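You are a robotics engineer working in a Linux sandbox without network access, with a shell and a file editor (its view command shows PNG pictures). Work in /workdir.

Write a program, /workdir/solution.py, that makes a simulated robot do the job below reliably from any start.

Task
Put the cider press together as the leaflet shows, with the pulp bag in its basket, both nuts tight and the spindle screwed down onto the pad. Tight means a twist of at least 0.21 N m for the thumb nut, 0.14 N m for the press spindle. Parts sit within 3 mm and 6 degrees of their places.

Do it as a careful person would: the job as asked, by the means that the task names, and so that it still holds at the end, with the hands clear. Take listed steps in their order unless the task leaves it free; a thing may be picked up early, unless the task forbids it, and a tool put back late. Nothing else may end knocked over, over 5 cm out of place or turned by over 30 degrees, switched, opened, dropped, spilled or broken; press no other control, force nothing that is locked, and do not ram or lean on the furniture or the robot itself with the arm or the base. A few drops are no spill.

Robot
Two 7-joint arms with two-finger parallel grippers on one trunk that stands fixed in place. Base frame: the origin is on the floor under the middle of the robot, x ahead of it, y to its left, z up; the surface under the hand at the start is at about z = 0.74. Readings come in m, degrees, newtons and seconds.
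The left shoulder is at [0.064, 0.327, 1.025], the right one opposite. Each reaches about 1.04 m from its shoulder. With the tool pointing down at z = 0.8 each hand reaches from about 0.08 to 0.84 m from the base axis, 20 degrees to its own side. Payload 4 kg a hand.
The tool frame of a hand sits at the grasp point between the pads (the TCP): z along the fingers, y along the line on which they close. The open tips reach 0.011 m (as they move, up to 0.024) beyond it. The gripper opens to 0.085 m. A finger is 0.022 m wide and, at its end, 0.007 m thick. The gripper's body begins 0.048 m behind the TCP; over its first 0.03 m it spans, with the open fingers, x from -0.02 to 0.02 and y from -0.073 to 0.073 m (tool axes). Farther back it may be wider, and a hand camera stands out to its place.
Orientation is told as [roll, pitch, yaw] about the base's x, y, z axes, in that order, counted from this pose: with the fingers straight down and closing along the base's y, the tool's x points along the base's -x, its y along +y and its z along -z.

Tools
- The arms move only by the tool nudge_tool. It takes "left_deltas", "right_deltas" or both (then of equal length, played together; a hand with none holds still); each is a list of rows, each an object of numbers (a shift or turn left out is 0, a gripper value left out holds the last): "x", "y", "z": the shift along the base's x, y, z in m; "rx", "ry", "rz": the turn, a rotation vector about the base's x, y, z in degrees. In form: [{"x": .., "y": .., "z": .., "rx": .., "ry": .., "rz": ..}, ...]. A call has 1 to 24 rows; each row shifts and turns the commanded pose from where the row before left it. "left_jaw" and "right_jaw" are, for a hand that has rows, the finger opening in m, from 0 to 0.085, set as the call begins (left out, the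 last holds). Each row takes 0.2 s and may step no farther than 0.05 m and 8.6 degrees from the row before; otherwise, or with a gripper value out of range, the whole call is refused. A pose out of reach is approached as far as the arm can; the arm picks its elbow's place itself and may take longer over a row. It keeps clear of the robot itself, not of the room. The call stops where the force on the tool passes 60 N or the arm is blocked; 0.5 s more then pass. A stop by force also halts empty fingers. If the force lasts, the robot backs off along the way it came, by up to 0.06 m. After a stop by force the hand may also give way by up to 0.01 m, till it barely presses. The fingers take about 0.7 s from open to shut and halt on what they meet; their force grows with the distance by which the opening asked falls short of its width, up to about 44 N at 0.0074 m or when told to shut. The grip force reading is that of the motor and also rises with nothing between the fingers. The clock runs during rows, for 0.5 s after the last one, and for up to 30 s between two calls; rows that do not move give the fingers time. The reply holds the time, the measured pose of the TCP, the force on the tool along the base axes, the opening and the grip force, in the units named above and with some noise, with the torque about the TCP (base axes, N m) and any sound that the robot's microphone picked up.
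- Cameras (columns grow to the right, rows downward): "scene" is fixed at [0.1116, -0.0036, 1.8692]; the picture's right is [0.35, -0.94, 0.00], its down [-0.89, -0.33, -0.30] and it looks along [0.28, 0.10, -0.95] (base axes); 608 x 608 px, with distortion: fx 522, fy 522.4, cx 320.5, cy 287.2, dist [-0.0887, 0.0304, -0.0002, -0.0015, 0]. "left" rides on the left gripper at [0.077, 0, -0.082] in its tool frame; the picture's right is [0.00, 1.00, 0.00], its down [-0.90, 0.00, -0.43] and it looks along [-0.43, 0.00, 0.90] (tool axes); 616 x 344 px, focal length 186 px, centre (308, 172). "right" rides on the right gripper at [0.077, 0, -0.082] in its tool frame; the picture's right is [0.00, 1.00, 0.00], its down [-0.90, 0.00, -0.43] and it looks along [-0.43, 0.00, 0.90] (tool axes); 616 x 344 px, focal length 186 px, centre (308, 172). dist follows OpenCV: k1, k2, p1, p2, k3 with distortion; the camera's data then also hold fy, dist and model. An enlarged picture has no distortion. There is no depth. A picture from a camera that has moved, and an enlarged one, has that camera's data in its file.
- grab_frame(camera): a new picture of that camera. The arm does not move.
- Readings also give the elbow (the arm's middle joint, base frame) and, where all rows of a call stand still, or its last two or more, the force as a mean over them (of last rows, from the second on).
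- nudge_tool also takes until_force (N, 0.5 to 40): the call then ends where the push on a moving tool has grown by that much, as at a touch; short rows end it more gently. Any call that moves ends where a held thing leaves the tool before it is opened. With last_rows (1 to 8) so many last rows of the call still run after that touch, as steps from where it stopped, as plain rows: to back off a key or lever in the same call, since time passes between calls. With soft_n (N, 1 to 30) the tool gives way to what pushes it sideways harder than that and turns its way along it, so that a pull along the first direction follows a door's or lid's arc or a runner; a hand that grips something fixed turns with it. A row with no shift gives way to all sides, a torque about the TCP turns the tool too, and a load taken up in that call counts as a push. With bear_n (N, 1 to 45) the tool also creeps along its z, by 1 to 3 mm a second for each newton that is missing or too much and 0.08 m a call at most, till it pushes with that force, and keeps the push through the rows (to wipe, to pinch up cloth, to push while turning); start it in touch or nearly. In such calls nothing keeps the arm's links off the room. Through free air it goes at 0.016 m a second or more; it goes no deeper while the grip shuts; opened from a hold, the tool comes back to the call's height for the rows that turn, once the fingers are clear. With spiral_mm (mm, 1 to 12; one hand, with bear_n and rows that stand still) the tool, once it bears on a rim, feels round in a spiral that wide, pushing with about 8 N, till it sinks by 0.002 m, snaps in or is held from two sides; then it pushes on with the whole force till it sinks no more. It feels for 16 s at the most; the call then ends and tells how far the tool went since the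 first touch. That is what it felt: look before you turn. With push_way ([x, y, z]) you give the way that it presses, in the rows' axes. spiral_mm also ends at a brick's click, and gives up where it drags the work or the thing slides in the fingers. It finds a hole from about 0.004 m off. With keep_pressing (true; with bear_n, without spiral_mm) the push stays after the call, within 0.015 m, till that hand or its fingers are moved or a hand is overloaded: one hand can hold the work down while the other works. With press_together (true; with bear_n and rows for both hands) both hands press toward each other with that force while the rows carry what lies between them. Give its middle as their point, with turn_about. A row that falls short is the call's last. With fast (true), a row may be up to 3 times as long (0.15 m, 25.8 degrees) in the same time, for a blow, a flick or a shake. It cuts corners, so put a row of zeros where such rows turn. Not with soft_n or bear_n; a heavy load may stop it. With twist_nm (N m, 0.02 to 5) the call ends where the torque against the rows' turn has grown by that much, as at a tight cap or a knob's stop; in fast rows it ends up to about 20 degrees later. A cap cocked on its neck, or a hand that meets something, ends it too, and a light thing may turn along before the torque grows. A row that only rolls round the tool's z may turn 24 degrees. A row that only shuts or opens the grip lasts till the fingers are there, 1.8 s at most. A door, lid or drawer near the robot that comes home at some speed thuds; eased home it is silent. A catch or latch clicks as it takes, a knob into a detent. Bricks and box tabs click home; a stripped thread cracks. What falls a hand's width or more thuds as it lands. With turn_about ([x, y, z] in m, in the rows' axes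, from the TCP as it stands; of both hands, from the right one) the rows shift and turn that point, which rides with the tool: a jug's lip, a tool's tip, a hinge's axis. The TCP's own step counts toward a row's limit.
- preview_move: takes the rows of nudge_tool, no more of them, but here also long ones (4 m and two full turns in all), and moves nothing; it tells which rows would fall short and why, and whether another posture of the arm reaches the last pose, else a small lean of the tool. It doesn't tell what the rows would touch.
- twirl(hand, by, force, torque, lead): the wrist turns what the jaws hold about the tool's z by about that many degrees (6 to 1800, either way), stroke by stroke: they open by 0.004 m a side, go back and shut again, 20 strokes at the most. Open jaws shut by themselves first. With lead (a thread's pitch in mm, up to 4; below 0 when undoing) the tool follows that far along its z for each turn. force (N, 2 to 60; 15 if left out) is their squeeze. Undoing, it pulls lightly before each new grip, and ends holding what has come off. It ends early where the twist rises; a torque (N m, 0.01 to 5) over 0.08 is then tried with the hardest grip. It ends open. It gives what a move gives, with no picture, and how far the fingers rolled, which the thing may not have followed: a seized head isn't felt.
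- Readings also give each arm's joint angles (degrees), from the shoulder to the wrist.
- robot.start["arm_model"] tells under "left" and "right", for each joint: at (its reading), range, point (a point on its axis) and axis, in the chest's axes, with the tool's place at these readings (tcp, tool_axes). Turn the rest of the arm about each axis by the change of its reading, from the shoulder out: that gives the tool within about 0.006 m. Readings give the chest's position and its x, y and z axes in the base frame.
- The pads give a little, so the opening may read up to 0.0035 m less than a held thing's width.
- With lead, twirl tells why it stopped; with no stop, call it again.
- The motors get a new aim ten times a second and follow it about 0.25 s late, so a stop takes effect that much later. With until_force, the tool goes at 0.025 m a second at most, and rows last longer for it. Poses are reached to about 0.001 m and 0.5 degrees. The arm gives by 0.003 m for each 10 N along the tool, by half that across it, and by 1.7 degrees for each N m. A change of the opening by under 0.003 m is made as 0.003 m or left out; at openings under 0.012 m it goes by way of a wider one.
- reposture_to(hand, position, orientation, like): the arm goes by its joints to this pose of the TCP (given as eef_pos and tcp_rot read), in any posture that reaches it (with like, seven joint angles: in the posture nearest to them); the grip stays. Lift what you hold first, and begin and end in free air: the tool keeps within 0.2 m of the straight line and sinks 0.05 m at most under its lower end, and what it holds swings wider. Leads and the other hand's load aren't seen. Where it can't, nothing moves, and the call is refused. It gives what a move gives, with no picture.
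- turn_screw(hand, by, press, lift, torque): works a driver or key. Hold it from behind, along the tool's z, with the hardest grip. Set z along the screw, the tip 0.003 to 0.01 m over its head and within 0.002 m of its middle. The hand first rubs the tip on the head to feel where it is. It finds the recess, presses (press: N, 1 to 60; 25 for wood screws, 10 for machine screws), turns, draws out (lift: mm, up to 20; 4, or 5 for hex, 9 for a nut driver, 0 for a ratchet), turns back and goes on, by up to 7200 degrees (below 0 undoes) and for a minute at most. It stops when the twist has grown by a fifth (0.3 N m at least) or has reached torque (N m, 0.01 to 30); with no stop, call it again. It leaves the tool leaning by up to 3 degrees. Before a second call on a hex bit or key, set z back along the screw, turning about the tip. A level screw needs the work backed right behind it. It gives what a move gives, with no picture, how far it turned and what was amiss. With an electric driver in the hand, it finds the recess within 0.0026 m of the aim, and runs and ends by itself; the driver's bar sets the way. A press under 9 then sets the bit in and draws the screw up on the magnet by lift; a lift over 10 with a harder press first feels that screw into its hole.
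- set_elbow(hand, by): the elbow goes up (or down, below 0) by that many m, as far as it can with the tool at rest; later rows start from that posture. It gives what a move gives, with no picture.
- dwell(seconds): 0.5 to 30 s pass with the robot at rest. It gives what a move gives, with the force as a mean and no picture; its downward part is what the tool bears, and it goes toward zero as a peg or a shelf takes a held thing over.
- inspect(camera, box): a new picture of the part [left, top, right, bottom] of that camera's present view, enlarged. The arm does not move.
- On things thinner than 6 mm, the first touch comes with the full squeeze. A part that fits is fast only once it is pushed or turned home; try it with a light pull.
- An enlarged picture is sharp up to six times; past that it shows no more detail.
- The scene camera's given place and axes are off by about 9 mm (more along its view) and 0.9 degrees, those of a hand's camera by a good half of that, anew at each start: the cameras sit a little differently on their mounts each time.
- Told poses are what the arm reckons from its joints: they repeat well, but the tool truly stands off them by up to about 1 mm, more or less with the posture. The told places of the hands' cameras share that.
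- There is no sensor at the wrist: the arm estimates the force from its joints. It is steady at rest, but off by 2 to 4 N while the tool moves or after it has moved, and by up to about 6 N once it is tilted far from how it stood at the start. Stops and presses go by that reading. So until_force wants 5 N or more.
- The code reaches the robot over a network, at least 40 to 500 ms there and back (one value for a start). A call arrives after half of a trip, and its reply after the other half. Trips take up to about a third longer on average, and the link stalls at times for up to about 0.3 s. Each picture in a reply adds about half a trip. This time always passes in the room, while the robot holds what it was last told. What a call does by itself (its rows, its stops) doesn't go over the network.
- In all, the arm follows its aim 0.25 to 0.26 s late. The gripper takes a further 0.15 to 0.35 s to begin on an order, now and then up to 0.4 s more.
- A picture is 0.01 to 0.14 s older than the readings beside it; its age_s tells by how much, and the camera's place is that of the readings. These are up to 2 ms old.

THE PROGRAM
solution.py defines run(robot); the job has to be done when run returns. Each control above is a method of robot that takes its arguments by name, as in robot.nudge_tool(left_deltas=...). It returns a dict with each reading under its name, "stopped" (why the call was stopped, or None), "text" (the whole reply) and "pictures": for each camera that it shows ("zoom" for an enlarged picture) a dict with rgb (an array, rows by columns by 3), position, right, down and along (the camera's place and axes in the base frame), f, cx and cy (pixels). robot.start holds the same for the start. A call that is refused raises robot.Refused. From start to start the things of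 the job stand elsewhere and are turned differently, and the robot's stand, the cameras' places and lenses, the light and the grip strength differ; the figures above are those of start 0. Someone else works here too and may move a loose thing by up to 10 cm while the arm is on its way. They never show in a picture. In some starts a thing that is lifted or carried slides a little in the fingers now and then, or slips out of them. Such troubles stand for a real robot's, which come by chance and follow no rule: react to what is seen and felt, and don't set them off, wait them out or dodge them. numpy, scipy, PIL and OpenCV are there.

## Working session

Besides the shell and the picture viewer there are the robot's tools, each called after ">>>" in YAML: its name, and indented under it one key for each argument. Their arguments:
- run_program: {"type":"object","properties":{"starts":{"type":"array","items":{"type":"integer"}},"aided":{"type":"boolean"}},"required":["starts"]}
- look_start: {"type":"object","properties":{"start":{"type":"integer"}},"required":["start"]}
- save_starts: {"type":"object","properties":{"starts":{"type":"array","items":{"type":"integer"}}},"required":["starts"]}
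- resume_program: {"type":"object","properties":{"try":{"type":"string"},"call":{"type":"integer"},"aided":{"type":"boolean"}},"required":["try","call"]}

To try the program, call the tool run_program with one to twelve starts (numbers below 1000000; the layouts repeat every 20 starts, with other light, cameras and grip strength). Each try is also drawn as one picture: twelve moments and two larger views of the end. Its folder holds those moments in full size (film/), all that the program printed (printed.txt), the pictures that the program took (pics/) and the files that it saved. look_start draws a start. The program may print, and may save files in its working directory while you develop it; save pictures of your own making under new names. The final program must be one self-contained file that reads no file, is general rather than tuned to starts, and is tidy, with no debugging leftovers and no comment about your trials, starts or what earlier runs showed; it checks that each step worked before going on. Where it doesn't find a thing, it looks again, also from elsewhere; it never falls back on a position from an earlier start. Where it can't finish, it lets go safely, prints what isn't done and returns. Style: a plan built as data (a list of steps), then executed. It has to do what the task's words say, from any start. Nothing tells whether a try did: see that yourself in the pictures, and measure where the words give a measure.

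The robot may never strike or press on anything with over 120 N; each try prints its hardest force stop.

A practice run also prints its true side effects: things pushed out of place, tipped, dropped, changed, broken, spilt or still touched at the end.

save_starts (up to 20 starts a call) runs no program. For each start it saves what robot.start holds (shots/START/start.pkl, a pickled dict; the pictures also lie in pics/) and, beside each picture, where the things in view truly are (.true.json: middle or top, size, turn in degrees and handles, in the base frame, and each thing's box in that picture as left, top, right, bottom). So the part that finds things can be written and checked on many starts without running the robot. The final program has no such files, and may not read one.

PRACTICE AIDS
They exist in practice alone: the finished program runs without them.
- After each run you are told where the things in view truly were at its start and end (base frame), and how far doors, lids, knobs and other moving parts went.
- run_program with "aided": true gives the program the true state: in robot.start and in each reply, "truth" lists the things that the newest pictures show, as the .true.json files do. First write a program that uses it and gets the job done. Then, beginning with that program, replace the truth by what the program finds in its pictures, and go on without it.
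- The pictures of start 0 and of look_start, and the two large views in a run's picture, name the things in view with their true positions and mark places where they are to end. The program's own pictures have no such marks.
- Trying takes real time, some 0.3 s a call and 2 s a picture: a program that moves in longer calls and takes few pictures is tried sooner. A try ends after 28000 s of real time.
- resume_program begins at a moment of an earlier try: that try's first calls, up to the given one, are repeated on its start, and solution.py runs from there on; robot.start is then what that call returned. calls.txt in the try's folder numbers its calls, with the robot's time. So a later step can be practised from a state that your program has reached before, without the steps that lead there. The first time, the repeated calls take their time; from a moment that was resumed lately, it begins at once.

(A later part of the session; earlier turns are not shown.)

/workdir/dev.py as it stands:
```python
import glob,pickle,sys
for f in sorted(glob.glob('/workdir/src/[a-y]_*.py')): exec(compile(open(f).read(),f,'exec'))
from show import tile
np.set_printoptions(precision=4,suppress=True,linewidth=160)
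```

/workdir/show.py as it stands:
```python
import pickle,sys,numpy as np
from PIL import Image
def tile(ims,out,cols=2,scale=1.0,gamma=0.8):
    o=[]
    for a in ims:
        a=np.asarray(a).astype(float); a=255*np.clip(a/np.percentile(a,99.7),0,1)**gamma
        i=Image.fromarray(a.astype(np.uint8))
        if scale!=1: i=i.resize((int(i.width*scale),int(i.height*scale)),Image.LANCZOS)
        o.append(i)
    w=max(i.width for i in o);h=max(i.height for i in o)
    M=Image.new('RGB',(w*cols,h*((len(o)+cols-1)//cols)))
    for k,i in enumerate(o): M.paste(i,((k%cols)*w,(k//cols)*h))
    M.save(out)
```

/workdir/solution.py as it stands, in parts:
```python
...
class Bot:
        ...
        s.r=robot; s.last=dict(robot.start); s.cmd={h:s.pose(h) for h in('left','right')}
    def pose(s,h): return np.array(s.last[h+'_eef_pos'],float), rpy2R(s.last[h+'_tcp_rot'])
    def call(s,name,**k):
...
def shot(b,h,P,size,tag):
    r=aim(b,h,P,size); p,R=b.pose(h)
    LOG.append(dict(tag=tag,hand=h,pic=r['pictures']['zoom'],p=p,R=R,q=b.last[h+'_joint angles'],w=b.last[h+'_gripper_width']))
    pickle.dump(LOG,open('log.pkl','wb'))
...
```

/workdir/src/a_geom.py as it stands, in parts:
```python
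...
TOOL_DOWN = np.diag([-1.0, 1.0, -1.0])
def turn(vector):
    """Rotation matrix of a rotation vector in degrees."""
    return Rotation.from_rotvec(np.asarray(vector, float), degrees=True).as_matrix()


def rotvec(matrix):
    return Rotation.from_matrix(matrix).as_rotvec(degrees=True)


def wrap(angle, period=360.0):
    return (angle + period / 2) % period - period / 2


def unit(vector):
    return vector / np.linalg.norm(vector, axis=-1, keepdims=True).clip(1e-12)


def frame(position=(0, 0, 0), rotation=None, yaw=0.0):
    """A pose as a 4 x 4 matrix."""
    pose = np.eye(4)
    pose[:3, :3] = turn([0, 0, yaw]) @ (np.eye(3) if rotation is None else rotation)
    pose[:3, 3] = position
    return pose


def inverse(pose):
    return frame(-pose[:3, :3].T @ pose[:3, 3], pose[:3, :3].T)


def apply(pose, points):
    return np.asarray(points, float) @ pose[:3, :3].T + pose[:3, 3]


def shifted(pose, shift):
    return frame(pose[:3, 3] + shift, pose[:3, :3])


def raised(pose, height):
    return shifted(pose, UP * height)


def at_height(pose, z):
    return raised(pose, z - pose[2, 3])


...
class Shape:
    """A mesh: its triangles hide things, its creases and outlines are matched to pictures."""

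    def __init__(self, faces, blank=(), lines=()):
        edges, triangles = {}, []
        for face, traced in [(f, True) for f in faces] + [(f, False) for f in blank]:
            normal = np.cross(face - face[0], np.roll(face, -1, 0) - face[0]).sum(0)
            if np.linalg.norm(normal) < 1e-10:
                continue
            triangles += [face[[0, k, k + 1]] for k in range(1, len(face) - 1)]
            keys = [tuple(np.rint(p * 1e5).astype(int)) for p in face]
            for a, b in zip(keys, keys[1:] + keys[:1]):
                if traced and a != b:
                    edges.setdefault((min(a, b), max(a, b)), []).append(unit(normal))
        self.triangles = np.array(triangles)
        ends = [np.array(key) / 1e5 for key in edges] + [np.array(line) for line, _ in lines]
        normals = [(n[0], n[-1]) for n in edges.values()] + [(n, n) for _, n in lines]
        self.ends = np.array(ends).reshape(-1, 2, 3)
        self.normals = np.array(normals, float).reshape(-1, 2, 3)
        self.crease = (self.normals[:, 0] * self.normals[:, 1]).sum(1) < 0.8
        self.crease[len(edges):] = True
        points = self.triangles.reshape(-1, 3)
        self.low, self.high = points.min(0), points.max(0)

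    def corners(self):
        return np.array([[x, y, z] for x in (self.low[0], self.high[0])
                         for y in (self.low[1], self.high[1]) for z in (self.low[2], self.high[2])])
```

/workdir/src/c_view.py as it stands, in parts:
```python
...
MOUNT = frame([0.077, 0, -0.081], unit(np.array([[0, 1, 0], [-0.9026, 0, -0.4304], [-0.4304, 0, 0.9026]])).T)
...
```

View /workdir/tmp/a.png

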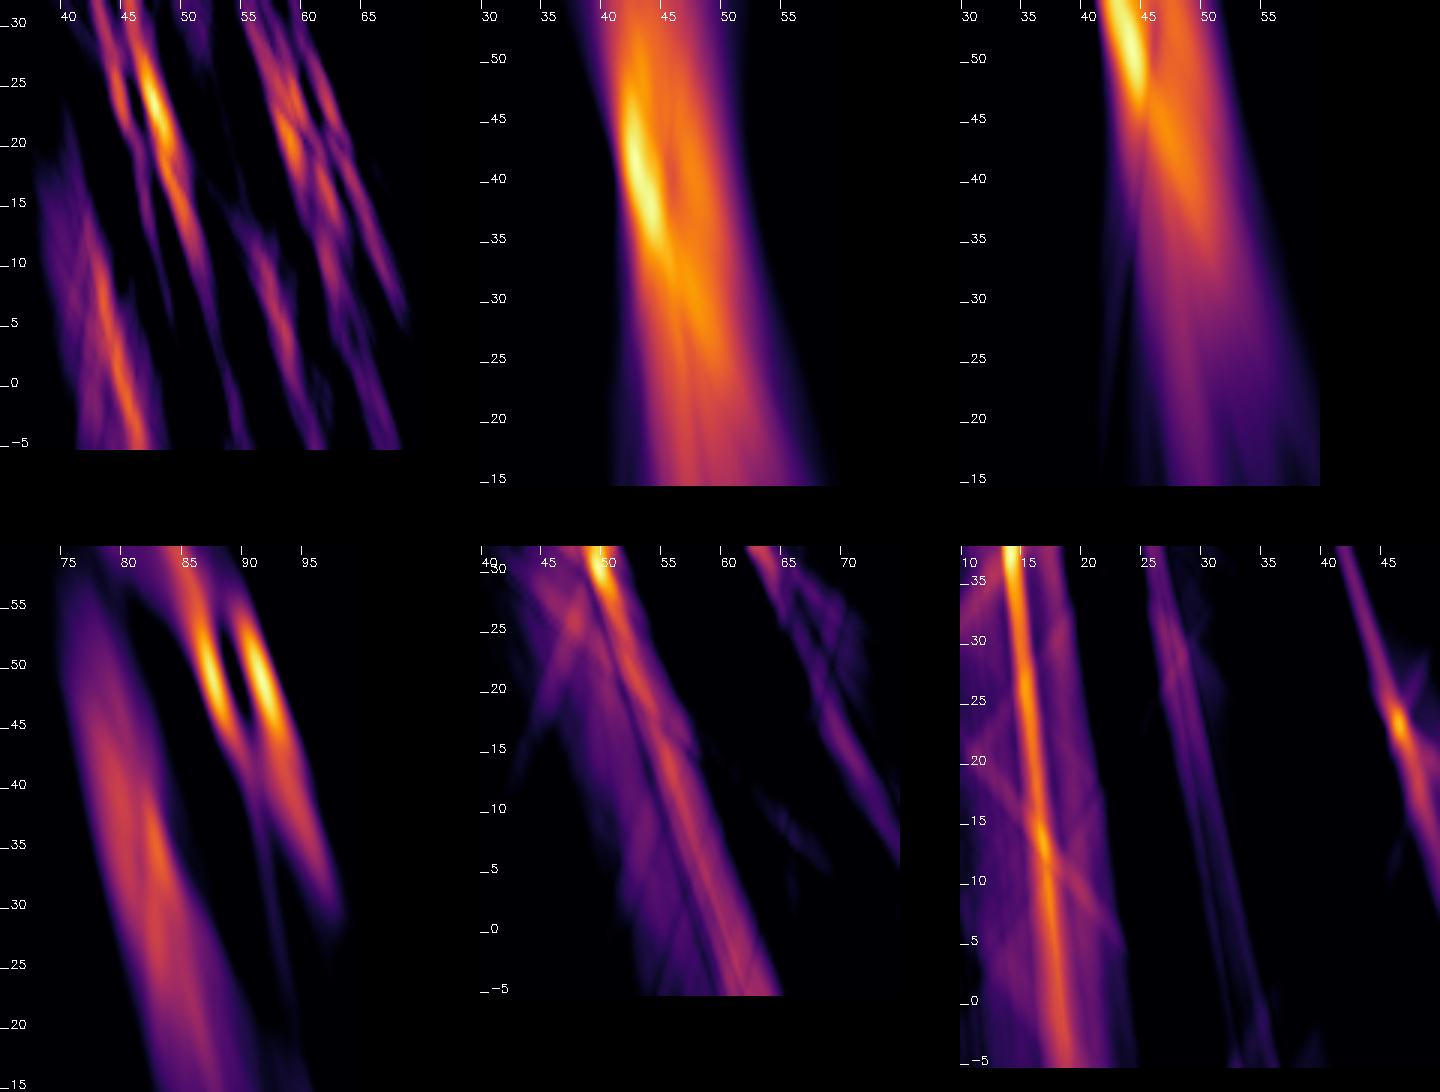

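```bash
cd /workdir; cat > src/e_arm.py <<'E'
# ---------------------------------------------------------------- arms

class Setback(Exception):
    """A step did not go as it should; it may be tried again."""


def tool_pose(position, yaw, pitch=0.0):
    """The tool pointing down, its fingers swung away from its camera by pitch, then turned by yaw."""
    return frame(position, turn([0, -pitch, 0]) @ TOOL_DOWN, yaw)


def between(start, goal, laps=0, step=0.04, angle=8.0):
    """Poses from start to goal on a straight line, with so many extra turns about the vertical."""
    change = Rotation.from_matrix(goal[:3, :3] @ start[:3, :3].T).as_quat()
    spin = wrap(2 * math.degrees(math.atan2(change[2], change[3]))) + 360 * laps
    swing = rotvec(turn([0, 0, -spin]) @ goal[:3, :3] @ start[:3, :3].T)
    shift = goal[:3, 3] - start[:3, 3]
    count = max(1, math.ceil(np.linalg.norm(shift) / step), math.ceil(math.hypot(spin, *swing) / angle))
    return [frame(start[:3, 3] + shift * s, turn(swing * s) @ start[:3, :3], spin * s)
            for s in np.arange(1, count + 1) / count]


class Linkage:
    """The joints of one arm."""

    def __init__(self, model, chest):
        self.zero, self.limits = np.array(model["at"]), np.array(model["range"])
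        self.points = apply(chest, model["point"])
        self.axes = unit(np.array(model["axis"]) @ chest[:3, :3].T)
        self.tool = chest @ frame(model["tcp"], Rotation.from_matrix(np.array(model["tool_axes"]).T).as_matrix())

    def forward(self, joints):
        """Tool pose, and the joints' points and axes."""
        chain, points, axes = np.eye(4), [], []
        for point, axis, spin in zip(self.points, self.axes, turn(self.axes * (joints - self.zero)[:, None])):
            points.append(apply(chain, point))
            axes.append(chain[:3, :3] @ axis)
            chain = chain @ frame(point - spin @ point, spin)
        return chain @ self.tool, np.array(points), np.array(axes)

    def solve(self, goal, joints, swivel=None, rounds=12):
        """Joints near the given ones that reach the goal, or None; swivel sets the third joint."""
        joints = np.array(joints, float)
        for _ in range(rounds):
            pose, points, axes = self.forward(joints)
            error = np.r_[goal[:3, 3] - pose[:3, 3], 0.3 * np.radians(rotvec(goal[:3, :3] @ pose[:3, :3].T))]
            jacobian = np.r_[np.cross(axes, pose[:3, 3] - points).T, 0.3 * axes.T]
            if swivel is not None:
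                error = np.r_[error, 0.1 * math.radians(swivel - joints[2])]
                jacobian = np.r_[jacobian, 0.1 * np.eye(7)[2:3]]
            if np.linalg.norm(error) < 1e-3:
                return joints
            change = jacobian.T @ np.linalg.solve(jacobian @ jacobian.T + 1e-4 * np.eye(len(error)), error)
            joints += np.degrees(change * min(1.0, 0.5 / np.abs(change).max()))
        return None

    def follow(self, path, joints):
        """The joints after a path and their least margin to a limit on it."""
        margin = 360.0
        for pose in path[(len(path) - 1) % 3::3]:
            joints = self.solve(pose, joints)
            if joints is None:
                return None, -360.0
            margin = min(margin, self.margin(joints))
        return joints, margin

    def margin(self, joints):
        return float(min((joints - self.limits[:, 0]).min(), (self.limits[:, 1] - joints).min()))

E
cat > explib2.py <<'E'
import pickle
LOG=[];JL=[]
def rpy2R(rpy): return Rotation.from_euler('xyz',rpy,degrees=True).as_matrix()@TOOL_DOWN
class XArm:
    def __init__(s,robot,h):
        s.r=robot;s.h=h;st=robot.start
        s.read(st)
        if 'arm_model' in st: s.link=Linkage(st['arm_model'][h],frame(st['chest position'],np.array(st['chest axes']).T))
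        s.cmd=s.pose.copy()
    def read(s,r):
        h=s.h
        if h+'_eef_pos' in r:
            s.pose=frame(r[h+'_eef_pos'],rpy2R(r[h+'_tcp_rot'])); s.q=np.array(r[h+'_joint angles']); s.w=r[h+'_gripper_width']; s.F=np.array(r[h+'_ft_force']); s.Tq=np.array(r[h+'_wrist_torque'])
        return r
    def run(s,path,jaw=None,**k):
        while path:
            rows=[];prev=s.cmd
            for p in path[:24]:
                rows.append(dict(zip(('x','y','z','rx','ry','rz'),map(float,np.r_[p[:3,3]-prev[:3,3],rotvec(p[:3,:3]@prev[:3,:3].T)])))); prev=p
            path=path[24:]
            kk={s.h+'_deltas':rows,**k}
            if jaw is not None: kk[s.h+'_jaw']=jaw
            r=s.read(s.r.nudge_tool(**kk)); s.cmd=prev
            if r['stopped']: print('STOP',r['stopped']); s.cmd=s.pose.copy(); break
        return r
    def go(s,T,jaw=None,step=0.04,**k):
        c=[(s.link.follow(between(s.cmd,T,l),s.q),l) for l in (0,1,-1)]
        (q,m),l=max(c,key=lambda c:min(c[0][1],10)-abs(c[1])*0.1)
        r=s.run(between(s.cmd,T,l,step),jaw,**k)
        print(s.h[0],T[:3,3].round(3),'err',s.err(T),'q',s.q,'pred',None if q is None else (q-s.q).round(0),'m',round(m))
        return r
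    def err(s,T): return (1e3*(s.pose[:3,3]-T[:3,3])).round(1),rotvec(s.pose[:3,:3]@T[:3,:3].T).round(1)
    def post(s,T,sw=-25,like=None):
        q=s.link.solve(T,like or [0,30,-25,85,10,70,0],sw,60); q[6]=wrap(q[6])
        rpy=Rotation.from_matrix(T[:3,:3]@TOOL_DOWN.T).as_euler('xyz',degrees=True)
        r=s.read(s.r.reposture_to(hand=s.h,position=T[:3,3].tolist(),orientation=rpy.tolist(),like=q.tolist())); s.cmd=T.copy()
        print('post',s.h,q.round(0),s.q,s.err(T),r['time_s'])
    def jaw(s,w): r=s.run([s.cmd],w); print('jaw',w,s.w,r[s.h+'_gripper_force']); return r
    def shot(s,P,size,tag):
        d=apply(inverse(s.pose@MOUNT),P); u=308+185.5*d[0]/d[2]; v=172+185.5*d[1]/d[2]
        hh=max(29,min(172,185.5*size/2/d[2])); w=hh*616/344
        u=np.clip(u,w,616-w); v=np.clip(v,hh,344-hh)
        r=s.r.inspect(camera=s.h,box=[int(u-w),int(v-hh),int(u+w),int(v+hh)])
        LOG.append(dict(tag=tag,hand=s.h,pic=r['pictures']['zoom'],T=s.pose,q=s.q,w=s.w,truth=r.get('truth')))
        pickle.dump(LOG,open('log.pkl','wb'))
    def view(s,P,dist,yaw,pitch,size,tag,off=12):
        T=tool_pose([0,0,0],yaw,pitch); C=T@MOUNT
        d=C[:3,:3]@np.array([0,-np.sin(np.radians(off)),np.cos(np.radians(off))])
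        s.go(shifted(T,np.array(P)-d*dist-C[:3,3])); s.read(s.r.dwell(seconds=0.5)); s.shot(P,size,tag)
E
cat > body.py <<'E'
def run(robot):
    np.set_printoptions(suppress=True,linewidth=200)
    l=XArm(robot,'left');r=XArm(robot,'right')
    r.post(tool_pose([0.4,-0.4,1.05],-90))
    l.post(tool_pose([0.42,0.3,1.05],90))
    for k in range(3):
        l.read(robot.dwell(seconds=0.5)); print(l.err(l.cmd),l.F)
    l.go(tool_pose([0.2,0.25,0.9],90),0.0)
    for k in range(2):
        l.read(robot.dwell(seconds=0.5)); print(l.err(l.cmd),l.F)
    l.go(tool_pose([0.38,0.26,0.9],0),0.0)
    l.go(tool_pose([0.365,0.26,0.78],0))
    x=l.go(tool_pose([0.365,0.26,0.75],0),step=0.005,until_force=8); print(x['text'][-330:]); print(l.pose[:3,3],l.F)
    for dz in (0,0,-0.002,0,0,0.001,0.001,0.001,0.001,0.003):
        l.run([raised(l.cmd,dz)]); print(dz,l.pose[:3,3],l.F)
    l.go(at_height(l.cmd,1.0),0.085)
    for d in (0.0005,0.0005,0.0005,-0.0005,-0.0005,0.002,-0.002):
        l.run([shifted(l.cmd,[d,d,0])]); print(d,l.err(l.cmd))
    B=[0.425,0.1,0.79]
    for yaw,pitch in ((30,-10),(90,25),(150,35),(200,20),(230,-20),(310,20)):
        l.view(B,0.33,yaw,pitch,0.3,'base'); l.shot(B,0.9,'wide')
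    l.go(tool_pose([0.42,0.3,1.05],90))
    l.view([0.425,0.22,0.91],0.17,200,30,0.04,'post')
    l.view([0.425,0.22,0.91],0.17,90,-10,0.04,'post')
    l.go(tool_pose([0.42,0.3,1.05],90))
    l.view([0.286,0.373,0.755],0.17,150,25,0.11,'ring')
    l.view([0.27,0.428,0.76],0.14,194,-13,0.04,'pocket')
    l.view([0.27,0.428,0.76],0.14,104,10,0.04,'pocket')
    l.go(tool_pose([0.3,0.4,1.0],90))
    l.view([0.273,0.518,0.785],0.22,170,40,0.11,'bag')
    l.go(tool_pose([0.42,0.4,1.0],90))
    l.view([0.6,0.335,0.79],0.2,-30+360,0,0.11,'spindle')
    l.view([0.6,0.335,0.79],0.2,260,30,0.11,'spindle')
    l.view([0.545,0.39,0.76],0.16,260,-13,0.03,'hole')
    l.go(tool_pose([0.45,0.4,1.05],200))
    l.view([0.75,0.1,0.85],0.4,340,10,0.5,'leaflet')
    l.view([0.75,0.1,0.85],0.45,290,10,0.5,'leaflet')
    l.go(tool_pose([0.4,0.45,1.05],90))
    for yaw,pitch in ((30,-10),(90,25),(150,35),(200,20),(230,-20),(310,20)):
        r.view(B,0.33,-yaw,pitch,0.3,'base'); r.shot(B,0.9,'wide')
    r.go(tool_pose([0.4,-0.3,1.05],-90))
E
cat src/a_geom.py src/c_view.py src/e_arm.py explib2.py body.py > solution.py
cat > tmp/chk.py <<'E'
from dev import *
s=pickle.load(open('shots/0/start.pkl','rb'))
print(s.keys())
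for h,y,yaw in(('left',0.3,90),('right',-0.4,-90)):
    k=Linkage(s['arm_model'][h],frame(s['chest position'],np.array(s['chest axes']).T))
    print(k.forward(np.array(s[h+'_joint angles']))[0])
    print(k.solve(tool_pose([0.42,y,1.05],yaw),[0,30,-25,85,10,70,0],-25,60))
print(tool_pose([0,0,0],0,30))
E
./py tmp/chk.py
```

```text
dict_keys(['stopped', 'text', 'time_s', 'left_eef_pos', 'left_tcp_rot', 'left_ft_force', 'left_wrist_torque', 'left_gripper_width', 'left_gripper_force', 'left_joint angles', 'left_elbow', 'right_eef_pos', 'right_tcp_rot', 'right_ft_force', 'right_wrist_torque', 'right_gripper_width', 'right_gripper_force', 'right_joint angles', 'right_elbow', 'chest position', 'chest axes', 'pictures', 'arm_model'])
[[-1.     -0.0012 -0.0017  0.4373]
 [-0.0012  1.     -0.0006  0.3229]
 [ 0.0017 -0.0006 -1.      1.0966]
 [ 0.      0.      0.      1.    ]]
[-16.6672   9.3144 -24.997   96.5825   4.0637  74.9814  80.9304]
[[-1.     -0.0009 -0.0005  0.4486]
 [-0.0009  1.     -0.0007 -0.1004]
 [ 0.0005 -0.0007 -1.      1.0334]
 [ 0.      0.      0.      1.    ]]
[-32.202   10.0702 -24.9999  95.7551   4.3881  75.138   96.3921]
[[-0.866  0.     0.5    0.   ]
 [ 0.     1.     0.     0.   ]
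 [-0.5    0.    -0.866  0.   ]
 [ 0.     0.     0.     1.   ]]
```

```bash
cd /workdir; sed -i 's/\[0.2,0.25,0.9\]/[0.3,0.27,0.9]/; s/0.365,0.26/0.34,0.25/g; s/\[0.38,0.26,0.9\]/[0.34,0.25,0.9]/' body.py; cat src/a_geom.py src/c_view.py src/e_arm.py explib2.py body.py > solution.py; echo 'print("\n"*400)' > /dev/null
```

```text
(no output)
```

>>> run_program:
  starts: [0]
  aided: true

```text
start 0: the program ran to its end; ended at 145 s after 119 calls; force stops 0; side effects: none; picture: runs/005_start0/film.png
truly, at the start (base frame, m): press base middle [0.413, 0.1, 0.831], turned -90.0 degrees; pocket ring middle [0.286, 0.373, 0.752], turned -76.0 degrees; stave middle [0.481, 0.507, 0.792], turned -104.0 degrees; stave middle [0.465, 0.444, 0.792], turned -104.0 degrees; stave middle [0.449, 0.38, 0.792], turned -104.0 degrees; stave middle [0.432, 0.316, 0.792], turned -104.0 degrees; stave middle [0.525, 0.496, 0.792], turned -104.0 degrees; stave middle [0.509, 0.432, 0.792], turned -104.0 degrees; stave middle [0.492, 0.368, 0.792], turned -104.0 degrees; stave middle [0.476, 0.305, 0.792], turned -104.0 degrees; top hoop middle [0.364, -0.138, 0.75], turned -96.0 degrees; pulp bag middle [0.273, 0.518, 0.784], turned 0.0 degrees; pressing plate middle [0.43, -0.383, 0.755], turned 52.0 degrees; pressure pad middle [0.256, 0.187, 0.748], turned -144.0 degrees; cross beam middle [0.571, -0.203, 0.748], turned -84.0 degrees; thumb nut middle [0.297, -0.275, 0.747], turned -77.0 degrees
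truly, at the end (base frame, m): press base middle [0.413, 0.1, 0.831], turned -90.0 degrees; pocket ring middle [0.286, 0.373, 0.752], turned -76.0 degrees; stave middle [0.481, 0.507, 0.792], turned -104.0 degrees; stave middle [0.465, 0.444, 0.792], turned -104.0 degrees; stave middle [0.449, 0.38, 0.792], turned -104.0 degrees; stave middle [0.432, 0.316, 0.792], turned -104.0 degrees; stave middle [0.525, 0.496, 0.792], turned -104.0 degrees; stave middle [0.509, 0.432, 0.792], turned -104.0 degrees; stave middle [0.492, 0.368, 0.792], turned -104.0 degrees; stave middle [0.476, 0.305, 0.792], turned -104.0 degrees; top hoop middle [0.364, -0.138, 0.75], turned -96.0 degrees; pulp bag middle [0.273, 0.518, 0.784], turned 0.0 degrees; pressing plate middle [0.43, -0.383, 0.755], turned 52.0 degrees; pressure pad middle [0.256, 0.187, 0.748], turned -144.0 degrees; cross beam middle [0.571, -0.203, 0.748], turned -84.0 degrees; thumb nut middle [0.297, -0.275, 0.747], turned -77.0 degrees
1,  44.6]), array([ 12.7,  -2.7, -17.4])) q [ -46.    38.3 -102.6  103.5   47.    95.5   45.7] pred [-19.   3.  10.  -2.  -5. -12.   9.] m 25
l [0.626 0.32  0.903] err (array([-24.1, -91.7,  43.9]), array([ -8.7,  -9.4, -17.6])) q [ -28.3   75.2 -108.4   82.6   78.4   97.   169.1] pred [ -0.   1.   8. -12.   2.   7.  -4.] m 10
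l [0.605 0.365 0.903] err (array([ -16.8, -108.2,   45.9]), array([  -5.9,   -0.8, -118. ])) q [ 14.7  61.9   8.   29.9   4.2 118.   31.3] pred [ -59.    9.  -87.   34.   34.  -33. -127.] m 3
l [0.535 0.335 0.824] err (array([ -17.8, -107.8,   45.7]), array([  8.4,  78.7, -87.6])) q [ 38.6  69.   19.9  51.6  18.7 108.    2.2] pred [ -9. -28.  15.  50. -32. -66. -75.] m 44
l [0.45 0.4  1.05] err (array([ -17.7, -107.1,   45.9]), array([  52.1,   24.6, -103.2])) q [ 51.5   9.3   9.7 107.7  47.4  80.4  33.5] pred [-41.   4.  16. -15. -53.  -4. -37.] m 40
l [0.685 0.124 1.15 ] err (array([-182.2,   86.1,  -24.8]), array([ 19.2, -47.2, 140.7])) q [ 48.4  45.   37.6  47.7  17.1 117.4  40.9] pred None m -360
l [0.719 0.184 1.196] err (array([-182.6,   85.7,  -24. ]), array([-24. , -44.9, 140.8])) q [57.2 15.3 29.7 85.  40.1 77.2 63.7] pred None m -360
l [0.4  0.45 1.05] err (array([-181.9,   87. ,  -24.6]), array([ 37.5,  58.4, 132.9])) q [-12.3  46.1  62.9  88.4  -7.6 112.7  26.9] pred None m -360
r [0.461 0.079 1.026] err (array([-0.5,  0.5, -0.5]), array([ 0.3,  0.2, -0. ])) q [ 25.3  45.5 -39.4  50.8  16.7  91.7  95. ] pred [-1.  1. -3. -0.  3.  1. -1.] m 25
r [0.425 0.201 1.007] err (array([  9.9, -33.7,   4.5]), array([ 9.6,  1.3, 16.9])) q [ 57.2  63.2 -17.5  10.1  28.8 117.2  51.3] pred None m -360
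r [0.544 0.169 0.987] err (array([-108. ,   -1.6,   26.2]), array([19.8, -8. , 75.6])) q [ 57.2  63.6 -17.4   8.9  28.9 117.8  51.3] pred None m -360
r [0.502 0.072 1.015] err (array([-109. ,   -1.2,   26.2]), array([-12.2, -13.8,  76.7])) q [ 53.4  39.8 -11.5  53.5  20.6 100.3  -7. ] pred None m -360
r [0.372 0.163 1.015] err (array([-63. , -32.7,  25.8]), array([-37.9,  30.3,  70.1])) q [ 83.4  55.2  28.5  34.6  10.2 117.7 -26.8] pred [-12.  -8. -16.   9.  -1. -20. -85.] m 20
r [0.372 0.037 1.015] err (array([-62.9,  87.2,  27.7]), array([-51.5,  26.3, 155.2])) q [ 83.7  54.5  34.   35.7   4.1 117.4 -27.7] pred [   9.  -38.   22.   68.  -27.  -69. -130.] m 17
r [ 0.4  -0.3   1.05] err (array([-91. , 421.5,  -7.1]), array([-23.1, -32. , -60.6])) q [ 84.7  54.8  38.5  36.3   1.  117.5 -26.8] pred [-39. -49.   7.  65.  -5. -43. 117.] m 17
```

```bash
cd /workdir; d=$(ls -d runs/*|tail -1); sed 's/array//g; s/  */ /g' $d/printed.txt | head -62
```

```text
post right [-34. 7. -25. 99. 3. 75. 98.] [-31.9 7. -22.2 98.9 2.4 74.5 99.2] (([ 0. , -0.5, 0.1]), ([ 0.3, -0.2, 0.1])) 2.8
post left [-17. 9. -25. 97. 4. 75. 81.] [-13. 9.1 -20.6 96.5 3.3 75.2 81.9] (([-0.3, 0.6, -0.6]), ([ 0. , 0.2, -0.1])) 9.8
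(([-0.3, 0.3, -0.4]), ([ 0. , 0.2, -0.2])) [ 0.3 0.2 -0.6]
(([-0.3, 0.3, -0.4]), ([ 0. , 0.2, -0.2])) [ 0.5 0.1 -0.8]
(([-0.3, 0.3, -0.4]), ([ 0. , 0.2, -0.2])) [ 0.3 0.1 -0.6]
l [0.3 0.27 0.9 ] err (([0.5, 0.6, 0.2]), ([-0.2, -0. , 0.1])) q [ -8.5 6.4 -23.6 132.3 3.6 41.9 72.2] pred [-0. -0. -1. 0. 0. -0. -1.] m 13
(([0.4, 0.6, 0.1]), ([-0.2, -0. , 0.1])) [0.9 0.1 0.2]
(([0.4, 0.6, 0.1]), ([-0.2, -0. , 0.1])) [0.7 0.2 0.2]
l [0.34 0.25 0.9 ] err (([-0.2, -0.6, -0.2]), ([ 0. , -0.2, 0. ])) q [-20.6 15. -43.4 125.5 14.8 44.3 147.5] pred [ 4. -1. 6. -0. -3. -0. 3.] m 14
l [0.34 0.25 0.78] err (([ 0.3, -0.7, -0.3]), ([-0.1, -0.1, 0.1])) q [ -2. 32. -23.6 134.3 38.4 19.9 125. ] pred [-1. 0. -1. -0. 1. 0. -1.] m 11
STOP stopped in row 5 (left hand): the force on the tool changed by as much as was asked; the commanded pose now lies on the row's line, as far along as the tool got
l [0.34 0.25 0.75] err (([ 0.2, -0.6, 13.9]), ([0. , 0. , 0.1])) q [ 1.2 34.2 -19.4 134.9 41.4 16.3 122.2] pred [ 3. 2. 4. 1. 3. -3. -2.] m 10
431]
left joints allow a turn about the tool's z of: [90.0, -360.0]
chest position: [0.0002, 0.0, 1.0249]
chest axes: [[1.0, 0.0, 0.0], [0.0, 1.0, 0.0], [0.0, 0.0, 1.0]]
stopped in row 5 (left hand): the force on the tool changed by as much as was asked; the commanded pose now lies on the row's line, as far along as the tool got
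[0.3402 0.2494 0.7639] [ 1.1 0.2 -0.1]
0 [0.3402 0.2494 0.7639] [ 0.8 0. -0.2]
0 [0.3403 0.2494 0.7639] [ 0.8 -0.1 -0.3]
-0.002 [0.3403 0.2493 0.7638] [0.4 0.2 5.3]
0 [0.3403 0.2493 0.7638] [0.4 0.3 5.4]
0 [0.3403 0.2493 0.7638] [0.3 0.4 5.4]
0.001 [0.3403 0.2493 0.7639] [0.7 0.2 2.7]
0.001 [0.3397 0.249 0.764 ] [ 0.9 -0.2 0. ]
0.001 [0.3395 0.249 0.7654] [ 0. 0.5 -1. ]
0.001 [0.3394 0.2503 0.7662] [ 0.9 -0.4 -0.8]
0.003 [0.3399 0.2495 0.7699] [ 1.2 -0.2 -0.3]
l [0.34 0.249 1. ] err (([-1.1, 0.6, 0.4]), ([-0.1, -0.2, -0.3])) q [-34.4 3.3 -51.8 113.5 2.9 64.3 161.6] pred [ -8. 2. -10. -0. 2. 0. -3.] m 16
0.0005 (([-0.5, 0.1, 0.2]), ([-0.1, 0. , -0.4]))
0.0005 (([-1. , -0.4, 0.2]), ([-0.1, 0. , -0.3]))
0.0005 (([-0.9, 0.5, 0.3]), ([-0.1, 0. , -0.3]))
-0.0005 (([-0.4, 0.9, 0.2]), ([-0.1, 0. , -0.3]))
-0.0005 (([-0.7, 0. , 0.3]), ([-0.1, 0. , -0.4]))
0.002 (([-0.7, 0.4, 0.3]), ([-0.1, 0. , -0.3]))
-0.002 (([-0.5, 0. , 0. ]), ([-0.1, 0. , -0.4]))
l [0.461 0.121 1.026] err (([-0.2, -0.4, 0.2]), ([ 0.3, -0.1, -0.2])) q [ 0.5 29.5 -36.3 77.7 8.3 82.5 115. ] pred [ -6. 3. -12. -0. 6. 1. -5.] m 34
l [ 0.425 -0.001 1.007] err (([-0.4, 0.1, 0.7]), ([-0.1, 0.1, 0.1])) q [ 44.8 42.5 -15.1 57.6 23.5 102.3 32.6] pred [ 0. 0. -0. -0. 0. -0. -0.] m 15
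l [0.544 0.031 0.987] err (([-68., -18., 12.]), ([ -4.5, -4.1, -34.2])) q [ 48.3 55.5 19.9 34.2 -2. 117.4 30.6] pred None m -360
l [0.502 0.128 1.015] err (([-67.7, -17.9, 12.5]), ([ 8.6, -3.1, -33.2])) q [ 48.2 33.4 30. 70.1 -10.2 98. -8. ] pred None m -360
l [0.372 0.037 1.015] err (([-66.9, -18.2, 11.9]), ([ 21.9, 16.5, -20.6])) q [ 89.3 36.4 42.1 76.2 2.9 97.2 -72.9] pred [ 2. -10. 10. 14. -4. -24. -19.] m 24
l [0.372 0.163 1.015] err (([-67.3, -17.8, 11.8]), ([ -0.1, 9.3, -33.2])) q [ 77.9 -1.6 59.4 114.2 -18.3 68. -109.6] pred [ 10. -9. 1. 7. 20. -22. -47.] m 18
l [0.42 0.3 1.05] err (([-66.7, -18.4, 11.1]), ([ -6. , -18.3, -29.1])) q [ 90.6 -37.2 48.4 119.2 32.8 69.6 68.4] pred [-52. 46. -9. -21. -38. 6. 24.] m 26
l [0.434 0.223 1.002] err (([-67.6, -18.1, 10.9]), ([ 3.1, -4.9, -33.9])) q [ 57.9 32. 59. 89.4 -17.8 97.7 17.3] pred [-14. 23. 26. -10. -28. 23. 0.] m -4
l [0.425 0.271 0.987] err (([-68.2, -17.6, 11.9]), ([ -5.9, -22.8, -25.4])) q [ 95.1 -42.6 58.4 130.2 37.4 52.6 63.8] pred [-59. 56. -14. -23. -59. 13. 43.] m 18
l [0.42 0.3 1.05] err (([-68.3, -17.6, 11.7]), ([ -6. , -18.1, -28.9])) q [ 91. -37.5 48.2 119.1 32.9 70.3 67.7] pred [ 31. 16. 51. -20. -11. 8. -5.] m 38
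l [0.288 0.372 0.847] err (([-67.2, -17.7, 11.5]), ([ 0.8, -7.5, -33.9])) q [-17.7 18.6 -51.8 145.2 41.1 47.9 -6.7] pred [166. -52. 188. -20. -6. 13. -1.] m 20
l [0.216 0.415 0.804] err (([ 4.2, -60.2, 55.1]), ([ 20.8, 30.1, -73.6])) q [-17.5 18.5 -51.7 145.2 41. 47.9 -6.5] pred [-11. 3. 66. 21. -10. -70. 4.] m -22
l [0.262 0.461 0.822] err (([-24.4, -92.6, 44.3]), ([ 12.1, 3.1, -17.5])) q [-35.2 38.9 -86.4 145.1 54.1 71. -0.1] pred [-30. -7. 26. -3. 10. -29. 28.] m -10
l [0.3 0.4 1. ] err (([-24.4, -92.2, 44.6]), ([ 12.6, -2.9, -17.3])) q [ -56.4 38.2 -125.7 118. 37.4 97.8 30. ] pred [-27. 7. 9. 1. 2. -11. 15.] m 11
l [0.338 0.507 0.903] err (([-25.1, -91.6, 43.4]), ([ -6.7, 14. , -15.3])) q [-32.2 50.7 -52.5 94.2 29.8 108.7 -4. ] pred [-17. 4. -8. -2. 13. -5. -9.] m 14
l [0.42 0.4 1. ] err (([-24.8, -92.1, 44.6]), ([ 12.7, -2.7, -17.4])) q [ -46. 38.3 -102.6 103.5 47. 95.5 45.7] pred [-19. 3. 10. -2. -5. -12. 9.] m 25
l [0.626 0.32 0.903] err (([-24.1, -91.7, 43.9]), ([ -8.7, -9.4, -17.6])) q [ -28.3 75.2 -108.4 82.6 78.4 97. 169.1] pred [ -0. 1. 8. -12. 2. 7. -4.] m 10
l [0.605 0.365 0.903] err (([ -16.8, -108.2, 45.9]), ([ -5.9, -0.8, -118. ])) q [ 14.7 61.9 8. 29.9 4.2 118. 31.3] pred [ -59. 9. -87. 34. 34. -33. -127.] m 3
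l [0.535 0.335 0.824] err (([ -17.8, -107.8, 45.7]), ([ 8.4, 78.7, -87.6])) q [ 38.6 69. 19.9 51.6 18.7 108. 2.2] pred [ -9. -28. 15. 50. -32. -66. -75.] m 44
l [0.45 0.4 1.05] err (([ -17.7, -107.1, 45.9]), ([ 52.1, 24.6, -103.2])) q [ 51.5 9.3 9.7 107.7 47.4 80.4 33.5] pred [-41. 4. 16. -15. -53. -4. -37.] m 40
l [0.685 0.124 1.15 ] err (([-182.2, 86.1, -24.8]), ([ 19.2, -47.2, 140.7])) q [ 48.4 45. 37.6 47.7 17.1 117.4 40.9] pred None m -360
l [0.719 0.184 1.196] err (([-182.6, 85.7, -24. ]), ([-24. , -44.9, 140.8])) q [57.2 15.3 29.7 85. 40.1 77.2 63.7] pred None m -360
l [0.4 0.45 1.05] err (([-181.9, 87. , -24.6]), ([ 37.5, 58.4, 132.9])) q [-12.3 46.1 62.9 88.4 -7.6 112.7 26.9] pred None m -360
r [0.461 0.079 1.026] err (([-0.5, 0.5, -0.5]), ([ 0.3, 0.2, -0. ])) q [ 25.3 45.5 -39.4 50.8 16.7 91.7 95. ] pred [-1. 1. -3. -0. 3. 1. -1.] m 25
r [0.425 0.201 1.007] err (([ 9.9, -33.7, 4.5]), ([ 9.6, 1.3, 16.9])) q [ 57.2 63.2 -17.5 10.1 28.8 117.2 51.3] pred None m -360
r [0.544 0.169 0.987] err (([-108. , -1.6, 26.2]), ([19.8, -8. , 75.6])) q [ 57.2 63.6 -17.4 8.9 28.9 117.8 51.3] pred None m -360
```

```bash
cd /workdir; python3 - <<'E'
s=open('explib2.py').read()
s=s.replace("import pickle\n","import pickle\ndef print(*a):\n    with open('log.txt','a') as f: f.write(' '.join(str(x) for x in a).replace('array','')+'\\n')\n")
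s=s.replace("            if r['stopped']: print('STOP',r['stopped']); s.cmd=s.pose.copy(); break",
"""            if r['stopped']: print('STOP',r['stopped']); s.cmd=s.pose.copy(); break
            if np.linalg.norm(s.pose[:3,3]-prev[:3,3])>0.008 or np.linalg.norm(rotvec(s.pose[:3,:3]@prev[:3,:3].T))>2: print('SHORT',r['text'].split('chest axes')[1][60:]); s.cmd=s.pose.copy(); break""")
s=s.replace("        r=s.run(between(s.cmd,T,l,step),jaw,**k)","        if m<3: print('skip',T[:3,3],m,q); return None\n        r=s.run(between(s.cmd,T,l,step),jaw,**k)")
s=s.replace("s.go(shifted(T,np.array(P)-d*dist-C[:3,3])); s.read(s.r.dwell(seconds=0.5)); s.shot(P,size,tag)","if s.go(shifted(T,np.array(P)-d*dist-C[:3,3])): s.shot(P,size,tag); return True")
open('explib2.py','w').write(s)
E
cat > body.py <<'E'
def run(robot):
    np.set_printoptions(suppress=True,linewidth=200,precision=4)
    l=XArm(robot,'left');r=XArm(robot,'right')
    HL=tool_pose([0.45,0.35,1.05],90); HR=tool_pose([0.45,-0.35,1.05],-90)
    r.post(HR); l.post(HL)
    B=[0.425,0.1,0.79]
    for a,s,H in ((l,1,HL),(r,-1,HR)):
        for yaw,pitch in ((20,-15),(0,20),(90,15),(180,35),(230,-15),(270,15)):
            if a.view(B,0.33,s*yaw,pitch,0.3,'base'): a.shot(B,0.9,'wide')
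        a.go(H); a.post(H)
    l.view([0.425,0.22,0.91],0.17,200,30,0.04,'post')
    l.view([0.425,0.22,0.91],0.17,180,-13,0.04,'post')
    l.go(HL)
    l.view([0.286,0.373,0.755],0.2,150,20,0.12,'ring')
    l.view([0.34,0.385,0.76],0.15,104,-10,0.04,'pocket')
    l.view([0.34,0.385,0.76],0.15,14,-10,0.04,'pocket')
    l.go(HL)
    l.view([0.273,0.518,0.785],0.24,170,35,0.11,'bag')
    l.go(HL)
    l.view([0.6,0.335,0.79],0.2,260,30,0.11,'spindle')
    l.view([0.6,0.335,0.79],0.2,200,0,0.11,'spindle')
    l.view([0.545,0.39,0.76],0.2,260,-13,0.03,'hole')
    l.go(tool_pose([0.45,0.4,1.05],200)); l.go(HL); l.post(HL)
    l.view([0.72,0.1,0.85],0.4,0,10,0.5,'leaflet')
    l.view([0.72,0.1,0.85],0.4,-25,0,0.5,'leaflet')
    l.go(HL)
    # undersides: right holds, left looks from below
    LOOK=frame([0.45,0.13,1.03],np.array([[0,0,-1],[1,0,0],[0,-1,0]]).T)
    for tag,P,yaw,z,op,sz in (('hoop',[0.364+0.058*np.cos(np.radians(-73.5)),-0.138+0.058*np.sin(np.radians(-73.5))],-163.5,0.769,0.04,0.15),('plate',[0.43,-0.383],-90,0.772,0.08,0.1),('nut',[0.297,-0.275],-90,0.763,0.05,0.04)):
        r.go(tool_pose([*P,0.9],yaw),op); r.go(tool_pose([*P,z],yaw),step=0.02); r.jaw(0); r.shot([*P,0.75],0.16,tag+'held')
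        r.go(tool_pose([*P,0.95],yaw)); r.shot([*P,0.93],0.16,tag+'held')
        T=tool_pose([0.45,-0.15,1.12],-90); r.go(T)
        T=frame([0.45,-0.1,1.12],turn([25,0,0])@T[:3,:3]); r.go(T)
        O=apply(T,[0,0,0.02])
        if tag=='hoop':
            O=apply(T,[0,-0.058,0.02]); l.go(frame([0.45,0.25,1.05],LOOK[:3,:3])); l.go(LOOK)
        l.shot(O,sz,tag+'under')
        r.go(frame([0.45,-0.1,1.12],turn([60,0,0])@tool_pose([0,0,0],-90)[:3,:3])); O=apply(r.pose,[0,-0.058 if tag=='hoop' else 0,0.02]); l.shot(O,sz,tag+'under')
        r.go(tool_pose([0.45,-0.15,1.12],-90)); r.go(tool_pose([*P,0.95],yaw)); r.go(tool_pose([*P,z+0.001],yaw),step=0.02); r.jaw(op); r.go(tool_pose([*P,0.95],yaw))
E
cat src/a_geom.py src/c_view.py src/e_arm.py explib2.py body.py > solution.py; ./py -c "
from dev import *
print(np.linalg.det(np.array([[0,0,-1],[1,0,0],[0,-1,0]])))"
```

```text
1.0
```

>>> run_program:
  starts: [0]
  aided: true

```text
start 0: the program ran to its end; ended at 164 s after 107 calls; force stops 0; side effects: none; picture: runs/006_start0/film.png
truly, at the start (base frame, m): press base middle [0.413, 0.1, 0.831], turned -90.0 degrees; pocket ring middle [0.286, 0.373, 0.752], turned -76.0 degrees; stave middle [0.481, 0.507, 0.792], turned -104.0 degrees; stave middle [0.465, 0.444, 0.792], turned -104.0 degrees; stave middle [0.449, 0.38, 0.792], turned -104.0 degrees; stave middle [0.432, 0.316, 0.792], turned -104.0 degrees; stave middle [0.525, 0.496, 0.792], turned -104.0 degrees; stave middle [0.509, 0.432, 0.792], turned -104.0 degrees; stave middle [0.492, 0.368, 0.792], turned -104.0 degrees; stave middle [0.476, 0.305, 0.792], turned -104.0 degrees; top hoop middle [0.364, -0.138, 0.75], turned -96.0 degrees; pulp bag middle [0.273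, 0.518, 0.784], turned 0.0 degrees; pressing plate middle [0.43, -0.383, 0.755], turned 52.0 degrees; pressure pad middle [0.256, 0.187, 0.748], turned -144.0 degrees; cross beam middle [0.571, -0.203, 0.748], turned -84.0 degrees; thumb nut middle [0.297, -0.275, 0.747], turned -77.0 degrees
truly, at the end (base frame, m): press base middle [0.413, 0.1, 0.831], turned -90.0 degrees; pocket ring middle [0.286, 0.373, 0.752], turned -76.0 degrees; stave middle [0.481, 0.507, 0.792], turned -104.0 degrees; stave middle [0.465, 0.444, 0.792], turned -104.0 degrees; stave middle [0.449, 0.38, 0.792], turned -104.0 degrees; stave middle [0.432, 0.316, 0.792], turned -104.0 degrees; stave middle [0.525, 0.496, 0.792], turned -104.0 degrees; stave middle [0.509, 0.432, 0.792], turned -104.0 degrees; stave middle [0.492, 0.368, 0.792], turned -104.0 degrees; stave middle [0.476, 0.305, 0.792], turned -104.0 degrees; top hoop middle [0.361, -0.14, 0.75], turned -96.0 degrees; pulp bag middle [0.273, 0.518, 0.784], turned 0.0 degrees; pressing plate middle [0.43, -0.382, 0.755], turned 52.0 degrees; pressure pad middle [0.256, 0.187, 0.748], turned -144.0 degrees; cross beam middle [0.571, -0.203, 0.748], turned -84.0 degrees; thumb nut middle [0.297, -0.275, 0.747], turned -77.0 degrees
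```

```bash
cd /workdir; d=$(ls -d runs/*|tail -1); grep -v '^[lr] ' $d/log.txt | sed 's/  */ /g'|cut -c1-200; ./py - <<E
from dev import *
L=pickle.load(open('$d/log.pkl','rb'))
print([(i,l['tag']) for i,l in enumerate(L) if l['tag'] not in('wide',)])
tile([l['pic']['rgb'] for l in L if l['tag'] not in('wide','base')],'tmp/a.png',3,0.9)
E
```

```text
post right [-23. 13. -25. 92. 6. 76. 87.] [-22.2 13.3 -24.1 91.9 5.5 76. 87.2] (([-0.4, -0.2, 0.1]), ([ 0. , 0. , -0.2])) 3.4
post left [-23. 13. -25. 92. 6. 76. 87.] [-21. 13.3 -22.7 91.8 5.3 76. 87.4] (([-0.3, 0.4, -0.7]), ([0.1, 0.1, 0.2])) 10.6
skip [0.5626 0.1 0.9865] -360.0 None
post left [-23. 13. -25. 92. 6. 76. 87.] [-22.1 13.3 -24. 91.9 5.5 75.9 87.4] (([ 0.2, 0.3, -0.4]), ([-0. , -0.1, 0. ])) 31.4
skip [0.425 0.1621 1.0217] -360.0 None
skip [0.5626 0.1 0.9865] -360.0 None
post right [-23. 13. -25. 92. 6. 76. 87.] [-22.5 13.3 -24.4 91.9 5.6 75.9 87.2] (([ 0. , -0.1, 0. ]), ([ 0. , -0.1, -0. ])) 53.1
post left [-23. 13. -25. 92. 6. 76. 87.] [-20.5 13.1 -22.3 91.8 5.3 76.1 87.3] (([ 0. , -0.6, 0.5]), ([0.2, 0. , 0.2])) 94.3
skip [0.7052 0.1069 1.158 ] -360.0 None
jaw 0 0.0115 43.9
skip [0.45 0.25 1.05] -12.655433743704464 [-28.6898 44.7866 2.9452 105.6224 -63.4748 106.2682 -25.2048]
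skip [0.45 0.13 1.03] -1.9421125405734472 [-13.4215 44.5072 3.3694 115.0464 104.1235 -97.6364 160.7866]
jaw 0.04 0.04 0.1
jaw 0 0.0496 42.8
jaw 0.08 0.0803 0.0
skip [ 0.297 -0.275 0.763] 1.0769289424206363 [ 6.7838 31.3934 -7.8956 143.9231 39.938 6.4172 36.6899]
jaw 0 0.0 35.5
skip [ 0.297 -0.275 0.764] 1.1591493719768948 [ 5.6385 31.2836 -9.4088 143.8409 43.2038 7.1581 33.3133]
jaw 0.05 0.0499 0.1
[(0, 'base'), (2, 'base'), (4, 'base'), (6, 'base'), (8, 'base'), (10, 'base'), (12, 'base'), (14, 'base'), (16, 'base'), (18, 'post'), (19, 'post'), (20, 'ring'), (21, 'pocket'), (22, 'pocket'), (23, 'bag'), (24, 'spindle'), (25, 'spindle'), (26, 'hole'), (27, 'leaflet'), (28, 'hoopheld'), (29, 'hoopheld'), (30, 'hoopunder'), (31, 'hoopunder'), (32, 'plateheld'), (33, 'plateheld'), (34, 'plateunder'), (35, 'plateunder'), (36, 'nutheld'), (37, 'nutheld'), (38, 'nutunder'), (39, 'nutunder')]
```

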